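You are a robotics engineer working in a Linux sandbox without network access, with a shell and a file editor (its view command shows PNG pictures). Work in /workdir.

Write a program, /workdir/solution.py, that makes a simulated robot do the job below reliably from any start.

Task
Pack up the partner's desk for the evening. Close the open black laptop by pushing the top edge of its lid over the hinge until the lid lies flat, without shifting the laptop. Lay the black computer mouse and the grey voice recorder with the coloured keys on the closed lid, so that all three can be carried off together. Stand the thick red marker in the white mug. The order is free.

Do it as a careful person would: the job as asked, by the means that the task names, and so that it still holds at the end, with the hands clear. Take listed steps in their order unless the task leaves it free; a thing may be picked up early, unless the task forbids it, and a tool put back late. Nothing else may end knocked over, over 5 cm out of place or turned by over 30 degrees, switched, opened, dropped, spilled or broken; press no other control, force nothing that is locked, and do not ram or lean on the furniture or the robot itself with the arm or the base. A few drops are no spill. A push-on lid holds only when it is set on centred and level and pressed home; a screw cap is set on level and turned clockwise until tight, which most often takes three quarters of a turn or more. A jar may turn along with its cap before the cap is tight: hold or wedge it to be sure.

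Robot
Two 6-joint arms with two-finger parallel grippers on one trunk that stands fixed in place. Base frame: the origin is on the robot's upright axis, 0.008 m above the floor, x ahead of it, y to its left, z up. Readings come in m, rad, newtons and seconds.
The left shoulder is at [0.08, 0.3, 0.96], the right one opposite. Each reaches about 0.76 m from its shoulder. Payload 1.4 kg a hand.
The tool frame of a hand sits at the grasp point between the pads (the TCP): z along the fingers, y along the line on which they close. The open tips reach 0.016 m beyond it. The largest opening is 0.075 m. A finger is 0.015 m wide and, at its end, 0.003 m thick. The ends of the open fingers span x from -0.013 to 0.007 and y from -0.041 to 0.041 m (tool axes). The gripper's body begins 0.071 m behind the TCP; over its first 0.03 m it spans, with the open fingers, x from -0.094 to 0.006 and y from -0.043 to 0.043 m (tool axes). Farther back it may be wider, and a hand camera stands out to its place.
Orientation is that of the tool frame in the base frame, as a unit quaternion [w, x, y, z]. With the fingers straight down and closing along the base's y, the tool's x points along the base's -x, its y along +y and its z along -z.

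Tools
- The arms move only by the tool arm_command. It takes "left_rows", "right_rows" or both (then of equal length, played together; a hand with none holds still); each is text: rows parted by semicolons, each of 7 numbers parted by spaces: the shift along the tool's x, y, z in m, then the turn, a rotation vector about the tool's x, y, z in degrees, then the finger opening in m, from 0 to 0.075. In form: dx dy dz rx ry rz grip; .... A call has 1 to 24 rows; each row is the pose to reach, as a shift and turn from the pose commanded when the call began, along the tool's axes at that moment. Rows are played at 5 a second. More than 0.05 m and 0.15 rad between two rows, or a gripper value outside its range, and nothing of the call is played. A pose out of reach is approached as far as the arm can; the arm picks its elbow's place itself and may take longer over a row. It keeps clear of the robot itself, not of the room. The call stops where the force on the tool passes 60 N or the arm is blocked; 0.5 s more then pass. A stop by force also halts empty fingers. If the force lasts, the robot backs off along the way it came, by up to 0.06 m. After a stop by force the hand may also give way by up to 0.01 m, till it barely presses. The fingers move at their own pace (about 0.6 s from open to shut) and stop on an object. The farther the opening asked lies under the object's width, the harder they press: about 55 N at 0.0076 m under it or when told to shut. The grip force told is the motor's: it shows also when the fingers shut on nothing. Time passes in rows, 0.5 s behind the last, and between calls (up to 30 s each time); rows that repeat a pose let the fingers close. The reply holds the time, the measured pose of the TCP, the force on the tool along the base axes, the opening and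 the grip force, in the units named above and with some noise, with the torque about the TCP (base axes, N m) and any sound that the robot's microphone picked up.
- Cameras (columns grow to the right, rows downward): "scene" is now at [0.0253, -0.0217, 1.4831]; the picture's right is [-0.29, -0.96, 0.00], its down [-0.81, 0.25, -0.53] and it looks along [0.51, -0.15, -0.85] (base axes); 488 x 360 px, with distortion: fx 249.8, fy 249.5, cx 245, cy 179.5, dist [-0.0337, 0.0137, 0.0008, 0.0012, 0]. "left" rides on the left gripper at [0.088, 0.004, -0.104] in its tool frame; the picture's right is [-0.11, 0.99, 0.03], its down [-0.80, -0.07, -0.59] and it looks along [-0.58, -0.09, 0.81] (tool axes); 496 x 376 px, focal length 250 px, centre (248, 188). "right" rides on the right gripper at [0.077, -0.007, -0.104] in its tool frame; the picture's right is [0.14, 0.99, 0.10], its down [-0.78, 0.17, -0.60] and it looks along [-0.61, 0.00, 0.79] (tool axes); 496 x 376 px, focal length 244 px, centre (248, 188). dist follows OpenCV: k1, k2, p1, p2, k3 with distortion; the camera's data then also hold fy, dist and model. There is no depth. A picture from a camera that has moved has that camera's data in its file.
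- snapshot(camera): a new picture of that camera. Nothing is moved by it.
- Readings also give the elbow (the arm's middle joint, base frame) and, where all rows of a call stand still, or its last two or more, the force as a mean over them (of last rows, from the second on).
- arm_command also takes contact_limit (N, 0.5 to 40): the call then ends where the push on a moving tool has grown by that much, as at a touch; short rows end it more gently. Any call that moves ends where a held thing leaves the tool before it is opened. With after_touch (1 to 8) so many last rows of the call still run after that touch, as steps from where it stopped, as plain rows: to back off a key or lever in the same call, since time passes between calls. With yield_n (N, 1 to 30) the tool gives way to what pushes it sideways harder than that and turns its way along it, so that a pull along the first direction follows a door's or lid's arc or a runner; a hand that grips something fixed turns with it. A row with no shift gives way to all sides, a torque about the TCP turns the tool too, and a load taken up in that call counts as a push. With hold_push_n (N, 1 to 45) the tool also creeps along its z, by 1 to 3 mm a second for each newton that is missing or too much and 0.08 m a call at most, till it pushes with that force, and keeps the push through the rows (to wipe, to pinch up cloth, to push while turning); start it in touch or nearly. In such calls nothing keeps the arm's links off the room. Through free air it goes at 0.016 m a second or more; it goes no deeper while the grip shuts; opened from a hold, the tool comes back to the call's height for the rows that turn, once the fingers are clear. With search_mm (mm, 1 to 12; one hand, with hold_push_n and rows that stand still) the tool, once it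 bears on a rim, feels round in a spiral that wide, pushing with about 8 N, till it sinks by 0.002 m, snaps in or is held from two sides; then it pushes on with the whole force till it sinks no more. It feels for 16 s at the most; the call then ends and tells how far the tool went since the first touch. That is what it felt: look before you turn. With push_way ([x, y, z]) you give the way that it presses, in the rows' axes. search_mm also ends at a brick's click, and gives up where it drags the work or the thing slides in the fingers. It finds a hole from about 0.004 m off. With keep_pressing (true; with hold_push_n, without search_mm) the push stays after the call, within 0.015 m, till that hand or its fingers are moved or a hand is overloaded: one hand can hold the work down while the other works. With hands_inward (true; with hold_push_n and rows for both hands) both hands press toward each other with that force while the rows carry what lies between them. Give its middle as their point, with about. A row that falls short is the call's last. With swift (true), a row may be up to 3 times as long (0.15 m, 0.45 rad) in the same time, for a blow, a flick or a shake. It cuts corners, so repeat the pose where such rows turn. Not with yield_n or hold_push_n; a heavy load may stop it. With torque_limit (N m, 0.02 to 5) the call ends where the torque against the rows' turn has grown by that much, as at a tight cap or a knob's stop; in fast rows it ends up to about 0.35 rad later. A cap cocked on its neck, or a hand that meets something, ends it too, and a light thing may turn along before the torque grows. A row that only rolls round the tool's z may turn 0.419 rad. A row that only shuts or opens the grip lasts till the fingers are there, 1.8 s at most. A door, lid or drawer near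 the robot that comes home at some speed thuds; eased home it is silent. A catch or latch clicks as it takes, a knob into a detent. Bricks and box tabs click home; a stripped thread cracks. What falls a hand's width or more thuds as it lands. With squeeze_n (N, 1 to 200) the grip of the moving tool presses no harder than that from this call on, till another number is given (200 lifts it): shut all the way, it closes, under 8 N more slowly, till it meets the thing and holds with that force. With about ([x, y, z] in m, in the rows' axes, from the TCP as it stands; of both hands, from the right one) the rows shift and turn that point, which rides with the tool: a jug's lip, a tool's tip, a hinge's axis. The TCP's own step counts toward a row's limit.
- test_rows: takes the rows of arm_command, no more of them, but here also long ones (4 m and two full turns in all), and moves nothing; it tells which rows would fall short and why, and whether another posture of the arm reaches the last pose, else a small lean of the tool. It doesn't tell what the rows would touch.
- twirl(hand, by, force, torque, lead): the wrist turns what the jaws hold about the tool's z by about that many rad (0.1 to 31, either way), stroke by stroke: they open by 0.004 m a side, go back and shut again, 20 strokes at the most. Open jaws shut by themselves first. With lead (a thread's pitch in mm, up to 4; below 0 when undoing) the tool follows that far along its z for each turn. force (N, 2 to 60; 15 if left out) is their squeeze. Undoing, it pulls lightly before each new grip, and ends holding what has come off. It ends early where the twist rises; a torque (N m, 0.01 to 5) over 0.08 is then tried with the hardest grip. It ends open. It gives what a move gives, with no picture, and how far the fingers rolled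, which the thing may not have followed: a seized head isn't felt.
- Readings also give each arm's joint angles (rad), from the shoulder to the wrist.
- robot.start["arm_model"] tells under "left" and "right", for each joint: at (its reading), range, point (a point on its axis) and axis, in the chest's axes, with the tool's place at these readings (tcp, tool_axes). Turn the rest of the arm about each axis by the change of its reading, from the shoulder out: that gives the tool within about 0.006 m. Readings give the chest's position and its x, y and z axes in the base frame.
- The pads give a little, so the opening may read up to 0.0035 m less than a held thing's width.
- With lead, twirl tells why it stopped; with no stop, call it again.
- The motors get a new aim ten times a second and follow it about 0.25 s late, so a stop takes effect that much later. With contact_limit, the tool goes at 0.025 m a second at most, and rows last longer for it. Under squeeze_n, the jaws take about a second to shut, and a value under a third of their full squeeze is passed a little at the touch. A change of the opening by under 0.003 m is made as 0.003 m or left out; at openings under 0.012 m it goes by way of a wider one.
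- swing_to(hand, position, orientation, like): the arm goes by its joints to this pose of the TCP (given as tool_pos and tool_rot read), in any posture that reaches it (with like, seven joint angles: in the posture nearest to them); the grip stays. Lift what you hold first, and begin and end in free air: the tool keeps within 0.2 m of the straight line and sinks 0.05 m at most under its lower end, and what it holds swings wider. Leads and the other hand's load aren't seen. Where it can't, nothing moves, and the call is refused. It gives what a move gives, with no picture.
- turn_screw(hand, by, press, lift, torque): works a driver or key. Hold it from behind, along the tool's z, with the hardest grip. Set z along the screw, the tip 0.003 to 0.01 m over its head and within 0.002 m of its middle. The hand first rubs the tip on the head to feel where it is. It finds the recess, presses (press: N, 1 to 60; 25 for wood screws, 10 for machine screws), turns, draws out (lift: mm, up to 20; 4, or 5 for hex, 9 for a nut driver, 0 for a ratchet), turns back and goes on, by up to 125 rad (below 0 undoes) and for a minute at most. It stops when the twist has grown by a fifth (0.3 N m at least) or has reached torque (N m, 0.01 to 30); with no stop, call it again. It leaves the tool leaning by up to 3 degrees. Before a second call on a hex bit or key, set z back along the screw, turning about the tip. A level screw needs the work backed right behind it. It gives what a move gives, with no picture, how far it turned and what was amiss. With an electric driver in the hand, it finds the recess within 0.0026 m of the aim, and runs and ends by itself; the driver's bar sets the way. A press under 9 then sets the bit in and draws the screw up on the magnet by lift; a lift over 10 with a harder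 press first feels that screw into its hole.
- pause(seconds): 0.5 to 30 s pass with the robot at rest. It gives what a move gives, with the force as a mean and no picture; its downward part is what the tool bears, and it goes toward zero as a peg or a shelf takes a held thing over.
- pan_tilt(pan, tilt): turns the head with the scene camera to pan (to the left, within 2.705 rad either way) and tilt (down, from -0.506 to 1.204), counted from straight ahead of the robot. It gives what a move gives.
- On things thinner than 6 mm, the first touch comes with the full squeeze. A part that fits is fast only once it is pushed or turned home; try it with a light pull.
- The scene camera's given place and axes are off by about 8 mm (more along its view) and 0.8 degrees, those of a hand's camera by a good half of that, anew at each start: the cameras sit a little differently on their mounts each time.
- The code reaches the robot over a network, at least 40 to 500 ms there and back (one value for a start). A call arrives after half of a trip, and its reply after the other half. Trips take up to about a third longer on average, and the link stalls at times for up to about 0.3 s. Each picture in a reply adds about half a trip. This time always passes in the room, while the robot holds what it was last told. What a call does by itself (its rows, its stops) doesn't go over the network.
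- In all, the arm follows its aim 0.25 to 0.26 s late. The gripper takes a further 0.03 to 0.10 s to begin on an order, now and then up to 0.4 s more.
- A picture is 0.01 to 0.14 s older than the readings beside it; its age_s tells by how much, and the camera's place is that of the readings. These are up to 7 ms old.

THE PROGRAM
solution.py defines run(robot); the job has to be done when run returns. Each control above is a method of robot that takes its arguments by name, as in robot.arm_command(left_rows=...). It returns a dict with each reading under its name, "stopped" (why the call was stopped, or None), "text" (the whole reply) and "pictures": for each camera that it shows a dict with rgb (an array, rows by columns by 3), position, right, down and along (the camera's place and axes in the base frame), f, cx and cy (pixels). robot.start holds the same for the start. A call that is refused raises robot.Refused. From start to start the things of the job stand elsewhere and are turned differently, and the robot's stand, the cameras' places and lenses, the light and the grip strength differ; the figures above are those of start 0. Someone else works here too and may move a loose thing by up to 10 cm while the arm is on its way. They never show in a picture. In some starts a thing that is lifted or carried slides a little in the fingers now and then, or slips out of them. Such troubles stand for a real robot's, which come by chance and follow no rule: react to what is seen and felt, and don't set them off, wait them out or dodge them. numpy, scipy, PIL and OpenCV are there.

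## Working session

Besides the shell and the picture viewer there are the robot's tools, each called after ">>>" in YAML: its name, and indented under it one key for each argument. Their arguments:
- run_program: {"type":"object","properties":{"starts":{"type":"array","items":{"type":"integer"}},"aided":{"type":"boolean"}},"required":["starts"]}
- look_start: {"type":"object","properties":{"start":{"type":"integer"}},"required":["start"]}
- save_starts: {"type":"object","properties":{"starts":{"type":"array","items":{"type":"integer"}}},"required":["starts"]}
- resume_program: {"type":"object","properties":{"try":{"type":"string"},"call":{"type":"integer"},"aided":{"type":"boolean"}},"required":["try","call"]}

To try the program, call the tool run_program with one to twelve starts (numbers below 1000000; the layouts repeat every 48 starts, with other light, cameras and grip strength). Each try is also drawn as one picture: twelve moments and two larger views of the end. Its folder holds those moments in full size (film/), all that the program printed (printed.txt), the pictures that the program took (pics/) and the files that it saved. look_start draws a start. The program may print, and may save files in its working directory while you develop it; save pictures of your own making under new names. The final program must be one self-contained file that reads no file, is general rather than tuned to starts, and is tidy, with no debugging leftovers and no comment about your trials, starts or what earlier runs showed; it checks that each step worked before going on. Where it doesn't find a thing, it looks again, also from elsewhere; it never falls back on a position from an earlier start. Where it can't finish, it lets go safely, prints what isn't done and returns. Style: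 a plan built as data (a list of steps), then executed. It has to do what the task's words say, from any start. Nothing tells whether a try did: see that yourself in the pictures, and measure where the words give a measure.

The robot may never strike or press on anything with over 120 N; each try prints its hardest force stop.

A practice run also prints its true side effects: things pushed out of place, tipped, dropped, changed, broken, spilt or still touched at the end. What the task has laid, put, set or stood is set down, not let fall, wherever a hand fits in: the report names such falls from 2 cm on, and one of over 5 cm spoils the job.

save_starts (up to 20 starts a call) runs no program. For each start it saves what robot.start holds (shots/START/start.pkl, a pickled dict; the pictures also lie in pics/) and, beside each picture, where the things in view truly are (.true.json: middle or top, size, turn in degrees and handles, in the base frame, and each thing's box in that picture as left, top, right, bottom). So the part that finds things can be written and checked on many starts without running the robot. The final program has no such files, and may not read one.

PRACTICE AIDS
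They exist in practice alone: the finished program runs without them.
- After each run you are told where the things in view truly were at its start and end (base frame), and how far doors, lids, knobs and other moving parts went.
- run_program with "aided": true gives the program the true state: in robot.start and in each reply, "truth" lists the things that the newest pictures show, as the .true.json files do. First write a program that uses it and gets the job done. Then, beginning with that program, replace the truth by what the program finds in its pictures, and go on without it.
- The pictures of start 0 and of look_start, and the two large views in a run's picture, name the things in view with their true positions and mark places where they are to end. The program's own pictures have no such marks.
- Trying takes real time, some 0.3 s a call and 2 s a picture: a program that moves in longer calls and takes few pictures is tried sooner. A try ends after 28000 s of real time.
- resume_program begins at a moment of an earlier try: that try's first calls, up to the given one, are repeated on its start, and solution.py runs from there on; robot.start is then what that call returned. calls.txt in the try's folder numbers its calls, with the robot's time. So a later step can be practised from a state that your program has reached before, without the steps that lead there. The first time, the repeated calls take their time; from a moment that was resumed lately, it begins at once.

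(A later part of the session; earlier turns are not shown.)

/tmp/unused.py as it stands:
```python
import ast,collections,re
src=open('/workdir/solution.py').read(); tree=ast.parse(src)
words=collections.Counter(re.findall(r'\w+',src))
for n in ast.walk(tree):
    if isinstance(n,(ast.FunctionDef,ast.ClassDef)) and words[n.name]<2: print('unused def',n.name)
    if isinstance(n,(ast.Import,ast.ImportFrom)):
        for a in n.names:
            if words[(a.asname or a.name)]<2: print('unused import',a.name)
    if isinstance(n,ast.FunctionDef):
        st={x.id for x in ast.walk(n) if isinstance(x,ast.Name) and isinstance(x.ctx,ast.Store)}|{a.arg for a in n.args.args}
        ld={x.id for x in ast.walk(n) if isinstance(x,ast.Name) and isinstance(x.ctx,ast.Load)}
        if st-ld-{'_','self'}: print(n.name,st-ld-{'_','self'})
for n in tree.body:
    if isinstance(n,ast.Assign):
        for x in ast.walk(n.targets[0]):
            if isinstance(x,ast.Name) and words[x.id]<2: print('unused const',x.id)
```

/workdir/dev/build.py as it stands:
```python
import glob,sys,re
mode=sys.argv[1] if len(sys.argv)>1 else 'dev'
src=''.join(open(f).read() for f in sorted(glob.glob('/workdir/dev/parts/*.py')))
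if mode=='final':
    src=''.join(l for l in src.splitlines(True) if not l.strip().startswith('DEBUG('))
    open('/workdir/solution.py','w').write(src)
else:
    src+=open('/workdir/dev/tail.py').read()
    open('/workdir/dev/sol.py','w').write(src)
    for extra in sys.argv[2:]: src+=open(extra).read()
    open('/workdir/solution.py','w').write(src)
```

```bash
cd /workdir/dev; python3 build.py final; cd ..; awk 'length>120' solution.py; python3 /tmp/unused.py; grep -i -e debug -e truth solution.py; python3 -c "import solution"; rm -rf __pycache__; wc -l solution.py; cp solution.py dev/final_065.py; cp -r dev/parts dev/parts_bak_065
```

```text
unused def run
1955 solution.py
```

>>> run_program:
  starts: [882656,148399,132513,280024,617715,500689,887345,879538,616987,615530,862743,270164]

```text
start 882656: the program ran to its end; ended at 502 s after 320 calls; force stops 0; side effects: none; picture: runs/065_start882656/film.png
truly, at the start (base frame, m): partner laptop lid middle [0.592, -0.272, 0.88], turned to 103.9 degrees (shut 0.0, open 105.0); computer mouse middle [0.571, 0.053, 0.761], turned -48.0 degrees; partner laptop middle [0.442, -0.279, 0.75], turned -88.0 degrees; voice recorder middle [0.366, -0.021, 0.753], turned 93.0 degrees; marker middle [0.4, 0.294, 0.751], turned 43.0 degrees; mug middle [0.561, 0.211, 0.79], turned 146.0 degrees; partner laptop print key middle [0.491, -0.426, 0.756], slid to -0.0 (shut 0.0, open 0.002); partner laptop power key middle [0.545, -0.424, 0.756], slid to -0.0 (shut 0.0, open 0.002); voice recorder stop key middle [0.392, -0.02, 0.766], slid to -0.0 (shut 0.0, open 0.002); voice recorder record key middle [0.37, -0.021, 0.766], slid to -0.0 (shut 0.0, open 0.002); voice recorder play key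 middle [0.414, -0.019, 0.766], slid to -0.0 (shut 0.0, open 0.002); summons sheet middle [0.731, 0.425, 0.742], its own corners [[0.57, 0.51, 0.743], [0.597, 0.302, 0.743], [0.891, 0.339, 0.743], [0.865, 0.548, 0.742]], 100% lying open; costs sheet middle [0.782, -0.226, 0.743], its own corners [[0.825, -0.146, 0.742], [0.721, -0.159, 0.742], [0.74, -0.306, 0.742], [0.844, -0.293, 0.742]], 100% lying open
truly, at the end (base frame, m): partner laptop lid middle [0.435, -0.277, 0.764], turned to -0.0 degrees (shut 0.0, open 105.0); computer mouse middle [0.452, -0.31, 0.785], turned -119.0 degrees; partner laptop middle [0.436, -0.277, 0.75], turned -86.0 degrees; voice recorder middle [0.429, -0.176, 0.778], turned 99.0 degrees; marker middle [0.58, 0.203, 0.818], turned 55.0 degrees; mug middle [0.569, 0.21, 0.79], turned 146.0 degrees; voice recorder record key middle [0.433, -0.176, 0.79], slid to -0.0 (shut 0.0, open 0.002); voice recorder stop key middle [0.454, -0.172, 0.79], slid to -0.0 (shut 0.0, open 0.002)
truly, parts that move: partner laptop lid turns from 0 (shut) to 105 (open) degrees: 103.9 at the start, -0 to 104 on the way, -0 at the end; partner laptop print key slides from 0 (shut) to 2 (open) mm: -0 at the start, -0 to -0 on the way, -0 at the end; partner laptop power key slides from 0 (shut) to 2 (open) mm: -0 at the start, -0 to -0 on the way, -0 at the end; voice recorder stop key slides from 0 (shut) to 2 (open) mm: -0 at the start, -0 to -0 on the way, -0 at the end; voice recorder record key slides from 0 (shut) to 2 (open) mm: -0 at the start, -0 to -0 on the way, -0 at the end; voice recorder play key slides from 0 (shut) to 2 (open) mm: -0 at the start, -0 to -0 on the way, -0 at the end
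Setback: stopped in row 1 (right hand): the held thing left the tool; the commanded pose is now the measured one
The desk is packed up.

start 148399: the program ran to its end; ended at 434 s after 297 calls; force stops 0; side effects: none; picture: runs/065_start148399/film.png
truly, at the start (base frame, m): partner laptop lid middle [0.71, -0.181, 0.893], turned to 100.6 degrees (shut 0.0, open 105.0); computer mouse middle [0.618, 0.207, 0.773], turned -44.0 degrees; partner laptop middle [0.707, -0.037, 0.761], turned -179.0 degrees; voice recorder middle [0.423, 0.105, 0.764], turned -37.0 degrees; marker middle [0.377, 0.328, 0.762], turned 76.0 degrees; mug middle [0.45, 0.247, 0.801], turned -153.0 degrees; voice recorder record key middle [0.42, 0.102, 0.777], slid to -0.0 (shut 0.0, open 0.002); voice recorder stop key middle [0.407, 0.084, 0.777], slid to -0.0 (shut 0.0, open 0.002); voice recorder play key middle [0.394, 0.067, 0.777], slid to -0.0 (shut 0.0, open 0.002); partner laptop print key middle [0.559, -0.084, 0.768], slid to -0.0 (shut 0.0, open 0.002); summons sheet middle [0.461, 0.604, 0.754], its own corners [[0.284, 0.561, 0.754], [0.441, 0.423, 0.754], [0.637, 0.646, 0.754], [0.48, 0.784, 0.754]], 100% lying open; court diary middle [0.693, 0.462, 0.793], turned -48.0 degrees; paper stack middle [0.719, 0.479, 0.767], turned -48.0 degrees
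truly, at the end (base frame, m): partner laptop lid middle [0.707, -0.036, 0.775], turned to -0.0 degrees (shut 0.0, open 105.0); computer mouse middle [0.642, -0.093, 0.798], turned -88.0 degrees; partner laptop middle [0.707, -0.037, 0.761], turned -179.0 degrees; voice recorder middle [0.633, 0.012, 0.789], turned -89.0 degrees; marker middle [0.479, 0.262, 0.823], turned 70.0 degrees; mug middle [0.46, 0.243, 0.801], turned -151.0 degrees; summons sheet middle [0.461, 0.604, 0.754], its own corners [[0.284, 0.561, 0.754], [0.441, 0.423, 0.754], [0.637, 0.646, 0.754], [0.48, 0.784, 0.754]], 100% lying open
truly, parts that move: partner laptop lid turns from 0 (shut) to 105 (open) degrees: 100.6 at the start, -0 to 100.6 on the way, -0 at the end; voice recorder record key slides from 0 (shut) to 2 (open) mm: -0 at the start, -0 to -0 on the way, -0 at the end; voice recorder stop key slides from 0 (shut) to 2 (open) mm: -0 at the start, -0 to -0 on the way, -0 at the end; voice recorder play key slides from 0 (shut) to 2 (open) mm: -0 at the start, -0 to -0 on the way, -0 at the end; partner laptop print key slides from 0 (shut) to 2 (open) mm: -0 at the start, -0 to -0 on the way, -0 at the end
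The desk is packed up.

start 132513: the program ran to its end; ended at 484 s after 338 calls; force stops 0; side effects: none; picture: runs/065_start132513/film.png
truly, at the start (base frame, m): partner laptop lid middle [0.479, -0.266, 0.889], turned to 105.0 degrees (shut 0.0, open 105.0); computer mouse middle [0.724, 0.098, 0.772], turned 130.0 degrees; partner laptop middle [0.628, -0.235, 0.759], turned 102.0 degrees; voice recorder middle [0.549, 0.128, 0.763], turned -90.0 degrees; marker middle [0.532, 0.271, 0.761], turned -36.0 degrees; mug middle [0.735, 0.224, 0.799], turned -107.0 degrees; voice recorder play key middle [0.501, 0.128, 0.775], slid to -0.0 (shut 0.0, open 0.002); voice recorder stop key middle [0.523, 0.128, 0.775], slid to -0.0 (shut 0.0, open 0.002); voice recorder record key middle [0.545, 0.128, 0.775], slid to -0.0 (shut 0.0, open 0.002); partner laptop print key middle [0.555, -0.097, 0.766], slid to -0.0 (shut 0.0, open 0.002)
truly, at the end (base frame, m): partner laptop lid middle [0.629, -0.234, 0.773], turned to -0.0 degrees (shut 0.0, open 105.0); computer mouse middle [0.649, -0.305, 0.796], turned 115.0 degrees; partner laptop middle [0.628, -0.235, 0.759], turned 102.0 degrees; voice recorder middle [0.613, -0.134, 0.787], turned -73.0 degrees; marker middle [0.75, 0.247, 0.821], turned 41.0 degrees; mug middle [0.737, 0.223, 0.799], turned -107.0 degrees
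truly, parts that move: partner laptop lid turns from 0 (shut) to 105 (open) degrees: 105 at the start, -0 to 105 on the way, -0 at the end; voice recorder play key slides from 0 (shut) to 2 (open) mm: -0 at the start, -0 to -0 on the way, -0 at the end; voice recorder stop key slides from 0 (shut) to 2 (open) mm: -0 at the start, -0 to -0 on the way, -0 at the end; voice recorder record key slides from 0 (shut) to 2 (open) mm: -0 at the start, -0 to -0 on the way, -0 at the end; partner laptop print key slides from 0 (shut) to 2 (open) mm: -0 at the start, -0 to -0 on the way, -0 at the end
The desk is packed up.

start 280024: the program ran to its end; ended at 563 s after 358 calls; force stops 0; side effects: none; picture: runs/065_start280024/film.png
truly, at the start (base frame, m): partner laptop lid middle [0.645, -0.312, 0.879], turned to 105.0 degrees (shut 0.0, open 105.0); computer mouse middle [0.612, 0.142, 0.761], turned -162.0 degrees; partner laptop middle [0.524, -0.218, 0.749], turned -128.0 degrees; voice recorder middle [0.422, 0.115, 0.753], turned -65.0 degrees; marker middle [0.4, 0.252, 0.751], turned -6.0 degrees; mug middle [0.565, 0.292, 0.789], turned 153.0 degrees; partner laptop print key middle [0.467, -0.363, 0.756], slid to -0.0 (shut 0.0, open 0.002); voice recorder record key middle [0.418, 0.113, 0.765], slid to -0.0 (shut 0.0, open 0.002); voice recorder stop key middle [0.398, 0.103, 0.765], slid to -0.0 (shut 0.0, open 0.002); voice recorder play key middle [0.378, 0.094, 0.765], slid to -0.0 (shut 0.0, open 0.002); summons sheet middle [0.774, 0.482, 0.742], its own corners [[0.611, 0.564, 0.742], [0.642, 0.357, 0.742], [0.936, 0.4, 0.742], [0.905, 0.608, 0.742]], 100% lying open
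truly, at the end (base frame, m): partner laptop lid middle [0.524, -0.218, 0.763], turned to -0.0 degrees (shut 0.0, open 105.0); computer mouse middle [0.485, -0.248, 0.786], turned 24.0 degrees; partner laptop middle [0.525, -0.218, 0.749], turned -128.0 degrees; voice recorder middle [0.562, -0.158, 0.777], turned -124.0 degrees; marker middle [0.577, 0.301, 0.816], turned -84.0 degrees; mug middle [0.565, 0.292, 0.789], turned 153.0 degrees
truly, parts that move: partner laptop lid turns from 0 (shut) to 105 (open) degrees: 105 at the start, -0 to 105 on the way, -0 at the end; partner laptop print key slides from 0 (shut) to 2 (open) mm: -0 at the start, -0 to -0 on the way, -0 at the end; voice recorder record key slides from 0 (shut) to 2 (open) mm: -0 at the start, -0 to -0 on the way, -0 at the end; voice recorder stop key slides from 0 (shut) to 2 (open) mm: -0 at the start, -0 to -0 on the way, -0 at the end; voice recorder play key slides from 0 (shut) to 2 (open) mm: -0 at the start, -0 to -0 on the way, -0 at the end
The desk is packed up.

start 617715: the program ran to its end; ended at 411 s after 271 calls; force stops 0; side effects: none; picture: runs/065_start617715/film.png
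truly, at the start (base frame, m): partner laptop lid middle [0.609, -0.326, 0.885], turned to 105.0 degrees (shut 0.0, open 105.0); computer mouse middle [0.611, -0.034, 0.768], turned -83.0 degrees; partner laptop middle [0.458, -0.305, 0.755], turned -98.0 degrees; voice recorder middle [0.435, 0.058, 0.758], turned 133.0 degrees; marker middle [0.436, 0.341, 0.756], turned -87.0 degrees; mug middle [0.625, 0.204, 0.795], turned 63.0 degrees; partner laptop print key middle [0.48, -0.459, 0.762], slid to -0.0 (shut 0.0, open 0.002); partner laptop power key middle [0.533, -0.466, 0.762], slid to -0.0 (shut 0.0, open 0.002); voice recorder play key middle [0.47, 0.091, 0.771], slid to -0.0 (shut 0.0, open 0.002); voice recorder stop key middle [0.454, 0.076, 0.771], slid to -0.0 (shut 0.0, open 0.002); voice recorder record key middle [0.438, 0.06, 0.771], slid to -0.0 (shut 0.0, open 0.002); summons sheet middle [0.792, 0.442, 0.748], its own corners [[0.634, 0.533, 0.748], [0.654, 0.324, 0.748], [0.95, 0.351, 0.748], [0.93, 0.56, 0.748]], 100% lying open
truly, at the end (base frame, m): partner laptop lid middle [0.457, -0.305, 0.769], turned to -0.0 degrees (shut 0.0, open 105.0); computer mouse middle [0.451, -0.362, 0.792], turned -141.0 degrees; partner laptop middle [0.458, -0.305, 0.755], turned -98.0 degrees; voice recorder middle [0.472, -0.206, 0.783], turned 81.0 degrees; marker middle [0.627, 0.191, 0.824], turned -133.0 degrees; mug middle [0.632, 0.203, 0.795], turned 63.0 degrees; voice recorder record key middle [0.476, -0.207, 0.796], slid to -0.0 (shut 0.0, open 0.002); voice recorder stop key middle [0.498, -0.21, 0.796], slid to -0.0 (shut 0.0, open 0.002); voice recorder play key middle [0.52, -0.214, 0.796], slid to -0.0 (shut 0.0, open 0.002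)
truly, parts that move: partner laptop lid turns from 0 (shut) to 105 (open) degrees: 105 at the start, -0 to 105.3 on the way, -0 at the end; partner laptop print key slides from 0 (shut) to 2 (open) mm: -0 at the start, -0 to -0 on the way, -0 at the end; partner laptop power key slides from 0 (shut) to 2 (open) mm: -0 at the start, -0 to -0 on the way, -0 at the end; voice recorder play key slides from 0 (shut) to 2 (open) mm: -0 at the start, -0 to -0 on the way, -0 at the end; voice recorder stop key slides from 0 (shut) to 2 (open) mm: -0 at the start, -0 to -0 on the way, -0 at the end; voice recorder record key slides from 0 (shut) to 2 (open) mm: -0 at the start, -0 to -0 on the way, -0 at the end
The desk is packed up.

start 500689: the program ran to its end; ended at 331 s after 259 calls; force stops 0; side effects: none; picture: runs/065_start500689/film.png
truly, at the start (base frame, m): partner laptop lid middle [0.542, -0.172, 0.88], turned to 101.3 degrees (shut 0.0, open 105.0); computer mouse middle [0.561, 0.169, 0.758], turned -84.0 degrees; partner laptop middle [0.513, -0.029, 0.748], turned -169.0 degrees; voice recorder middle [0.39, 0.162, 0.751], turned -79.0 degrees; marker middle [0.385, 0.238, 0.749], turned 20.0 degrees; mug middle [0.498, 0.31, 0.788], turned -179.0 degrees; voice recorder record key middle [0.386, 0.162, 0.764], slid to -0.0 (shut 0.0, open 0.002); voice recorder stop key middle [0.364, 0.157, 0.764], slid to -0.0 (shut 0.0, open 0.002); partner laptop power key middle [0.386, -0.154, 0.755], slid to -0.0 (shut 0.0, open 0.002); voice recorder play key middle [0.343, 0.153, 0.764], slid to -0.0 (shut 0.0, open 0.002); partner laptop print key middle [0.375, -0.102, 0.755], slid to -0.0 (shut 0.0, open 0.002);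 court diary middle [0.788, 0.299, 0.78], turned -76.0 degrees; summons sheet middle [0.687, 0.561, 0.741], its own corners [[0.519, 0.631, 0.741], [0.564, 0.426, 0.741], [0.854, 0.49, 0.741], [0.809, 0.695, 0.74]], 100% lying open; paper stack middle [0.817, 0.3, 0.754], turned -76.0 degrees
truly, at the end (base frame, m): partner laptop lid middle [0.513, -0.028, 0.762], turned to -0.0 degrees (shut 0.0, open 105.0); computer mouse middle [0.418, -0.059, 0.783], turned -165.0 degrees; partner laptop middle [0.513, -0.029, 0.748], turned -169.0 degrees; voice recorder middle [0.573, -0.024, 0.776], turned -34.0 degrees; marker middle [0.517, 0.306, 0.816], turned 148.0 degrees; mug middle [0.498, 0.31, 0.788], turned -179.0 degrees
truly, parts that move: partner laptop lid turns from 0 (shut) to 105 (open) degrees: 101.3 at the start, -0 to 101.3 on the way, -0 at the end; voice recorder record key slides from 0 (shut) to 2 (open) mm: -0 at the start, -0 to -0 on the way, -0 at the end; voice recorder stop key slides from 0 (shut) to 2 (open) mm: -0 at the start, -0 to -0 on the way, -0 at the end; partner laptop power key slides from 0 (shut) to 2 (open) mm: -0 at the start, -0 to -0 on the way, -0 at the end; voice recorder play key slides from 0 (shut) to 2 (open) mm: -0 at the start, -0 to -0 on the way, -0 at the end; partner laptop print key slides from 0 (shut) to 2 (open) mm: -0 at the start, -0 to -0 on the way, -0 at the end
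The desk is packed up.

start 887345: the program ran to its end; ended at 315 s after 266 calls; force stops 0; side effects: none; picture: runs/065_start887345/film.png
truly, at the start (base frame, m): partner laptop lid middle [0.553, -0.282, 0.888], turned to 101.5 degrees (shut 0.0, open 105.0); computer mouse middle [0.601, 0.059, 0.768], turned 117.0 degrees; partner laptop middle [0.553, -0.136, 0.756], turned -180.0 degrees; voice recorder middle [0.453, 0.106, 0.76], turned -178.0 degrees; marker middle [0.529, 0.347, 0.758], turned 177.0 degrees; mug middle [0.594, 0.241, 0.796], turned 69.0 degrees; voice recorder play key middle [0.451, 0.154, 0.772], slid to -0.0 (shut 0.0, open 0.002); voice recorder stop key middle [0.452, 0.132, 0.772], slid to -0.0 (shut 0.0, open 0.002); voice recorder record key middle [0.453, 0.11, 0.772], slid to -0.0 (shut 0.0, open 0.002); mobile phone middle [0.562, -0.784, 0.753], turned -87.0 degrees; partner laptop print key middle [0.403, -0.18, 0.763], slid to -0.0 (shut 0.0, open 0.002)
truly, at the end (base frame, m): partner laptop lid middle [0.553, -0.135, 0.77], turned to -0.0 degrees (shut 0.0, open 105.0); computer mouse middle [0.479, -0.088, 0.792], turned 91.0 degrees; partner laptop middle [0.553, -0.136, 0.756], turned -180.0 degrees; voice recorder middle [0.606, -0.132, 0.784], turned 150.0 degrees; marker middle [0.584, 0.215, 0.819], turned -105.0 degrees; mug middle [0.594, 0.241, 0.796], turned 69.0 degrees
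truly, parts that move: partner laptop lid turns from 0 (shut) to 105 (open) degrees: 101.5 at the start, -0 to 101.5 on the way, -0 at the end; voice recorder play key slides from 0 (shut) to 2 (open) mm: -0 at the start, -0 to -0 on the way, -0 at the end; voice recorder stop key slides from 0 (shut) to 2 (open) mm: -0 at the start, -0 to -0 on the way, -0 at the end; voice recorder record key slides from 0 (shut) to 2 (open) mm: -0 at the start, -0 to -0 on the way, -0 at the end; partner laptop print key slides from 0 (shut) to 2 (open) mm: -0 at the start, -0 to -0 on the way, -0 at the end
The desk is packed up.

start 879538: the program ran to its end; ended at 792 s after 544 calls; force stops 0; side effects: none; picture: runs/065_start879538/film.png
truly, at the start (base frame, m): partner laptop lid middle [0.665, -0.29, 0.897], turned to 105.0 degrees (shut 0.0, open 105.0); computer mouse middle [0.694, 0.134, 0.779], turned -167.0 degrees; partner laptop middle [0.619, -0.145, 0.767], turned -162.0 degrees; voice recorder middle [0.555, 0.097, 0.771], turned -59.0 degrees; marker middle [0.519, 0.324, 0.769], turned 23.0 degrees; mug middle [0.652, 0.298, 0.807], turned -20.0 degrees; partner laptop power key middle [0.506, -0.283, 0.774], slid to -0.0 (shut 0.0, open 0.002); partner laptop print key middle [0.49, -0.232, 0.774], slid to -0.0 (shut 0.0, open 0.002); voice recorder stop key middle [0.533, 0.083, 0.783], slid to -0.0 (shut 0.0, open 0.002); voice recorder play key middle [0.514, 0.072, 0.783], slid to -0.0 (shut 0.0, open 0.002); voice recorder record key middle [0.552, 0.095, 0.783], slid to -0.0 (shut 0.0, open 0.002)
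truly, at the end (base frame, m): partner laptop lid middle [0.619, -0.144, 0.781], turned to -0.0 degrees (shut 0.0, open 105.0); computer mouse middle [0.53, -0.151, 0.803], turned -150.0 degrees; partner laptop middle [0.619, -0.145, 0.767], turned -162.0 degrees; voice recorder middle [0.684, -0.149, 0.795], turned -60.0 degrees; marker middle [0.662, 0.31, 0.836], turned -171.0 degrees; mug middle [0.664, 0.302, 0.807], turned -25.0 degrees
truly, parts that move: partner laptop lid turns from 0 (shut) to 105 (open) degrees: 105 at the start, -0 to 105 on the way, -0 at the end; partner laptop power key slides from 0 (shut) to 2 (open) mm: -0 at the start, -0 to -0 on the way, -0 at the end; partner laptop print key slides from 0 (shut) to 2 (open) mm: -0 at the start, -0 to -0 on the way, -0 at the end; voice recorder stop key slides from 0 (shut) to 2 (open) mm: -0 at the start, -0 to -0 on the way, -0 at the end; voice recorder play key slides from 0 (shut) to 2 (open) mm: -0 at the start, -0 to -0 on the way, -0 at the end; voice recorder record key slides from 0 (shut) to 2 (open) mm: -0 at the start, -0 to -0 on the way, -0 at the end
Setback: the recorder is no longer where it was seen
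Setback: the recorder is no longer where it was seen
Setback: the fingers did not come down on the mouse as meant
Setback: the recorder is no longer where it was seen
The desk is packed up.

start 616987: the program ran to its end; ended at 478 s after 361 calls; force stops 0; side effects: none; picture: runs/065_start616987/film.png
truly, at the start (base frame, m): partner laptop lid middle [0.707, -0.341, 0.886], turned to 105.0 degrees (shut 0.0, open 105.0); computer mouse middle [0.607, 0.023, 0.768], turned 69.0 degrees; partner laptop middle [0.575, -0.265, 0.756], turned -120.0 degrees; voice recorder middle [0.441, 0.109, 0.76], turned 97.0 degrees; marker middle [0.43, 0.229, 0.758], turned -108.0 degrees; mug middle [0.531, 0.248, 0.796], turned 91.0 degrees; voice recorder record key middle [0.445, 0.109, 0.773], slid to -0.0 (shut 0.0, open 0.002); voice recorder stop key middle [0.467, 0.112, 0.773], slid to -0.0 (shut 0.0, open 0.002); voice recorder play key middle [0.489, 0.115, 0.773], slid to -0.0 (shut 0.0, open 0.002)
truly, at the end (base frame, m): partner laptop lid middle [0.574, -0.265, 0.77], turned to -0.0 degrees (shut 0.0, open 105.0); computer mouse middle [0.537, -0.332, 0.793], turned 40.0 degrees; partner laptop middle [0.575, -0.265, 0.756], turned -120.0 degrees; voice recorder middle [0.612, -0.2, 0.784], turned 75.0 degrees; marker middle [0.529, 0.229, 0.825], turned -32.0 degrees; mug middle [0.539, 0.245, 0.796], turned 92.0 degrees
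truly, parts that move: partner laptop lid turns from 0 (shut) to 105 (open) degrees: 105 at the start, -0 to 105 on the way, -0 at the end; voice recorder record key slides from 0 (shut) to 2 (open) mm: -0 at the start, -0 to -0 on the way, -0 at the end; voice recorder stop key slides from 0 (shut) to 2 (open) mm: -0 at the start, -0 to -0 on the way, -0 at the end; voice recorder play key slides from 0 (shut) to 2 (open) mm: -0 at the start, -0 to -0 on the way, -0 at the end; partner laptop print key slides from 0 (shut) to 2 (open) mm: -0 at the start, -0 to -0 on the way, -0 at the end
The desk is packed up.

start 615530: the program ran to its end; ended at 480 s after 380 calls; force stops 0; side effects: none; picture: runs/065_start615530/film.png
truly, at the start (base frame, m): partner laptop lid middle [0.643, -0.196, 0.88], turned to 103.4 degrees (shut 0.0, open 105.0); computer mouse middle [0.645, 0.114, 0.762], turned -12.0 degrees; partner laptop middle [0.495, -0.173, 0.749], turned -99.0 degrees; voice recorder middle [0.469, 0.096, 0.752], turned 69.0 degrees; marker middle [0.472, 0.242, 0.75], turned -69.0 degrees; mug middle [0.581, 0.28, 0.789], turned -100.0 degrees; partner laptop print key middle [0.515, -0.328, 0.756], slid to -0.0 (shut 0.0, open 0.002); partner laptop power key middle [0.568, -0.336, 0.756], slid to -0.0 (shut 0.0, open 0.002); voice recorder record key middle [0.473, 0.095, 0.765], slid to -0.0 (shut 0.0, open 0.002); voice recorder stop key middle [0.494, 0.087, 0.765], slid to -0.0 (shut 0.0, open 0.002); voice recorder play key middle [0.514, 0.079, 0.765], slid to -0.0 (shut 0.0, open 0.002)
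truly, at the end (base frame, m): partner laptop lid middle [0.494, -0.173, 0.763], turned to -0.0 degrees (shut 0.0, open 105.0); computer mouse middle [0.484, -0.2, 0.786], turned -131.0 degrees; partner laptop middle [0.495, -0.173, 0.749], turned -99.0 degrees; voice recorder middle [0.517, -0.069, 0.777], turned 82.0 degrees; marker middle [0.598, 0.297, 0.811], turned 17.0 degrees; mug middle [0.584, 0.28, 0.789], turned -101.0 degrees
truly, parts that move: partner laptop lid turns from 0 (shut) to 105 (open) degrees: 103.4 at the start, -0 to 103.4 on the way, -0 at the end; partner laptop print key slides from 0 (shut) to 2 (open) mm: -0 at the start, -0 to -0 on the way, -0 at the end; partner laptop power key slides from 0 (shut) to 2 (open) mm: -0 at the start, -0 to -0 on the way, -0 at the end; voice recorder record key slides from 0 (shut) to 2 (open) mm: -0 at the start, -0 to -0 on the way, -0 at the end; voice recorder stop key slides from 0 (shut) to 2 (open) mm: -0 at the start, -0 to -0 on the way, -0 at the end; voice recorder play key slides from 0 (shut) to 2 (open) mm: -0 at the start, -0 to -0 on the way, -0 at the end
The desk is packed up.

start 862743: the program ran to its end; ended at 473 s after 418 calls; force stops 0; side effects: none; picture: runs/065_start862743/film.png
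truly, at the start (base frame, m): partner laptop lid middle [0.655, -0.247, 0.879], turned to 105.0 degrees (shut 0.0, open 105.0); computer mouse middle [0.589, 0.116, 0.759], turned 90.0 degrees; partner laptop middle [0.503, -0.231, 0.749], turned -96.0 degrees; voice recorder middle [0.437, 0.113, 0.752], turned 89.0 degrees; marker middle [0.451, 0.189, 0.75], turned 179.0 degrees; mug middle [0.482, 0.314, 0.789], turned -174.0 degrees; partner laptop print key middle [0.531, -0.384, 0.756], slid to -0.0 (shut 0.0, open 0.002); voice recorder record key middle [0.441, 0.113, 0.765], slid to -0.0 (shut 0.0, open 0.002); voice recorder stop key middle [0.463, 0.113, 0.765], slid to -0.0 (shut 0.0, open 0.002); voice recorder play key middle [0.485, 0.113, 0.765], slid to -0.0 (shut 0.0, open 0.002); partner laptop power key middle [0.584, -0.389, 0.756], slid to -0.0 (shut 0.0, open 0.002); summons sheet middle [0.681, 0.518, 0.742], its own corners [[0.513, 0.586, 0.742], [0.561, 0.382, 0.742], [0.85, 0.45, 0.742], [0.801, 0.655, 0.741]], 100% lying open; court diary middle [0.786, 0.258, 0.781], turned -75.0 degrees; paper stack middle [0.816, 0.26, 0.755], turned -75.0 degrees
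truly, at the end (base frame, m): partner laptop lid middle [0.502, -0.23, 0.763], turned to -0.0 degrees (shut 0.0, open 105.0); computer mouse middle [0.523, -0.291, 0.784], turned 178.0 degrees; partner laptop middle [0.503, -0.231, 0.749], turned -96.0 degrees; voice recorder middle [0.511, -0.132, 0.777], turned 83.0 degrees; marker middle [0.501, 0.338, 0.817], turned -88.0 degrees; mug middle [0.482, 0.314, 0.789], turned -174.0 degrees; voice recorder record key middle [0.515, -0.132, 0.79], slid to -0.0 (shut 0.0, open 0.002)
truly, parts that move: partner laptop lid turns from 0 (shut) to 105 (open) degrees: 105 at the start, -0 to 105 on the way, -0 at the end; partner laptop print key slides from 0 (shut) to 2 (open) mm: -0 at the start, -0 to -0 on the way, -0 at the end; voice recorder record key slides from 0 (shut) to 2 (open) mm: -0 at the start, -0 to -0 on the way, -0 at the end; voice recorder stop key slides from 0 (shut) to 2 (open) mm: -0 at the start, -0 to -0 on the way, -0 at the end; voice recorder play key slides from 0 (shut) to 2 (open) mm: -0 at the start, -0 to -0 on the way, -0 at the end; partner laptop power key slides from 0 (shut) to 2 (open) mm: -0 at the start, -0 to -0 on the way, -0 at the end
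Setback: the right arm did not get to where it was sent
Setback: the right arm did not get to where it was sent
The desk is packed up.

start 270164: the program ran to its end; ended at 419 s after 372 calls; force stops 0; side effects: none; picture: runs/065_start270164/film.png
truly, at the start (base frame, m): partner laptop lid middle [0.633, -0.288, 0.891], turned to 105.0 degrees (shut 0.0, open 105.0); computer mouse middle [0.569, 0.156, 0.772], turned -26.0 degrees; partner laptop middle [0.694, -0.148, 0.761], turned 157.0 degrees; voice recorder middle [0.424, -0.011, 0.764], turned 125.0 degrees; marker middle [0.28, 0.197, 0.762], turned 89.0 degrees; mug middle [0.46, 0.21, 0.801], turned -56.0 degrees; summons sheet middle [0.465, 0.517, 0.754], its own corners [[0.287, 0.481, 0.754], [0.44, 0.337, 0.754], [0.643, 0.553, 0.754], [0.49, 0.697, 0.754]], 100% lying open; partner laptop power key middle [0.518, -0.177, 0.768], slid to -0.0 (shut 0.0, open 0.002); voice recorder play key middle [0.464, 0.016, 0.777], slid to -0.0 (shut 0.0, open 0.002); partner laptop print key middle [0.54, -0.128, 0.768], slid to -0.0 (shut 0.0, open 0.002); voice recorder stop key middle [0.446, 0.004, 0.777], slid to -0.0 (shut 0.0, open 0.002); voice recorder record key middle [0.428, -0.009, 0.777], slid to -0.0 (shut 0.0, open 0.002); court diary middle [0.703, 0.378, 0.794], turned -52.0 degrees; paper stack middle [0.729, 0.39, 0.768], turned -52.0 degrees
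truly, at the end (base frame, m): partner laptop lid middle [0.694, -0.147, 0.775], turned to -0.0 degrees (shut 0.0, open 105.0); computer mouse middle [0.598, -0.101, 0.797], turned -29.0 degrees; partner laptop middle [0.694, -0.148, 0.761], turned 156.0 degrees; voice recorder middle [0.715, -0.206, 0.789], turned 69.0 degrees; marker middle [0.458, 0.237, 0.83], turned -25.0 degrees; mug middle [0.464, 0.209, 0.801], turned -58.0 degrees; summons sheet middle [0.464, 0.517, 0.754], its own corners [[0.286, 0.481, 0.754], [0.438, 0.337, 0.754], [0.643, 0.552, 0.754], [0.491, 0.697, 0.754]], 100% lying open
truly, parts that move: partner laptop lid turns from 0 (shut) to 105 (open) degrees: 105 at the start, -0 to 105 on the way, -0 at the end; partner laptop power key slides from 0 (shut) to 2 (open) mm: -0 at the start, -0 to -0 on the way, -0 at the end; voice recorder play key slides from 0 (shut) to 2 (open) mm: -0 at the start, -0 to -0 on the way, -0 at the end; partner laptop print key slides from 0 (shut) to 2 (open) mm: -0 at the start, -0 to -0 on the way, -0 at the end; voice recorder stop key slides from 0 (shut) to 2 (open) mm: -0 at the start, -0 to -0 on the way, -0 at the end; voice recorder record key slides from 0 (shut) to 2 (open) mm: -0 at the start, -0 to -0 on the way, -0 at the end
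Setback: the right arm did not get to where it was sent
The desk is packed up.
```

```bash
cd /workdir; cat > dev/ends.py <<'E'
import sys,glob
from PIL import Image, ImageDraw
ds=sorted(glob.glob('/workdir/runs/%s_*'%sys.argv[1]))
W=Image.new('RGB',(4*400,3*280))
for i,d in enumerate(ds):
    f=sorted(glob.glob(d+'/pics/*_scene.png'))[-1]
    m=Image.open(f).convert('RGB').crop((130,90,370,258)).resize((400,280),Image.BICUBIC)
    ImageDraw.Draw(m).text((5,265),d.split('start')[-1],fill=(255,255,0)); W.paste(m,(400*(i%4),280*(i//4)))
W.save('/tmp/m.png')
E
python3 dev/ends.py 065
```

```text
(no output)
```

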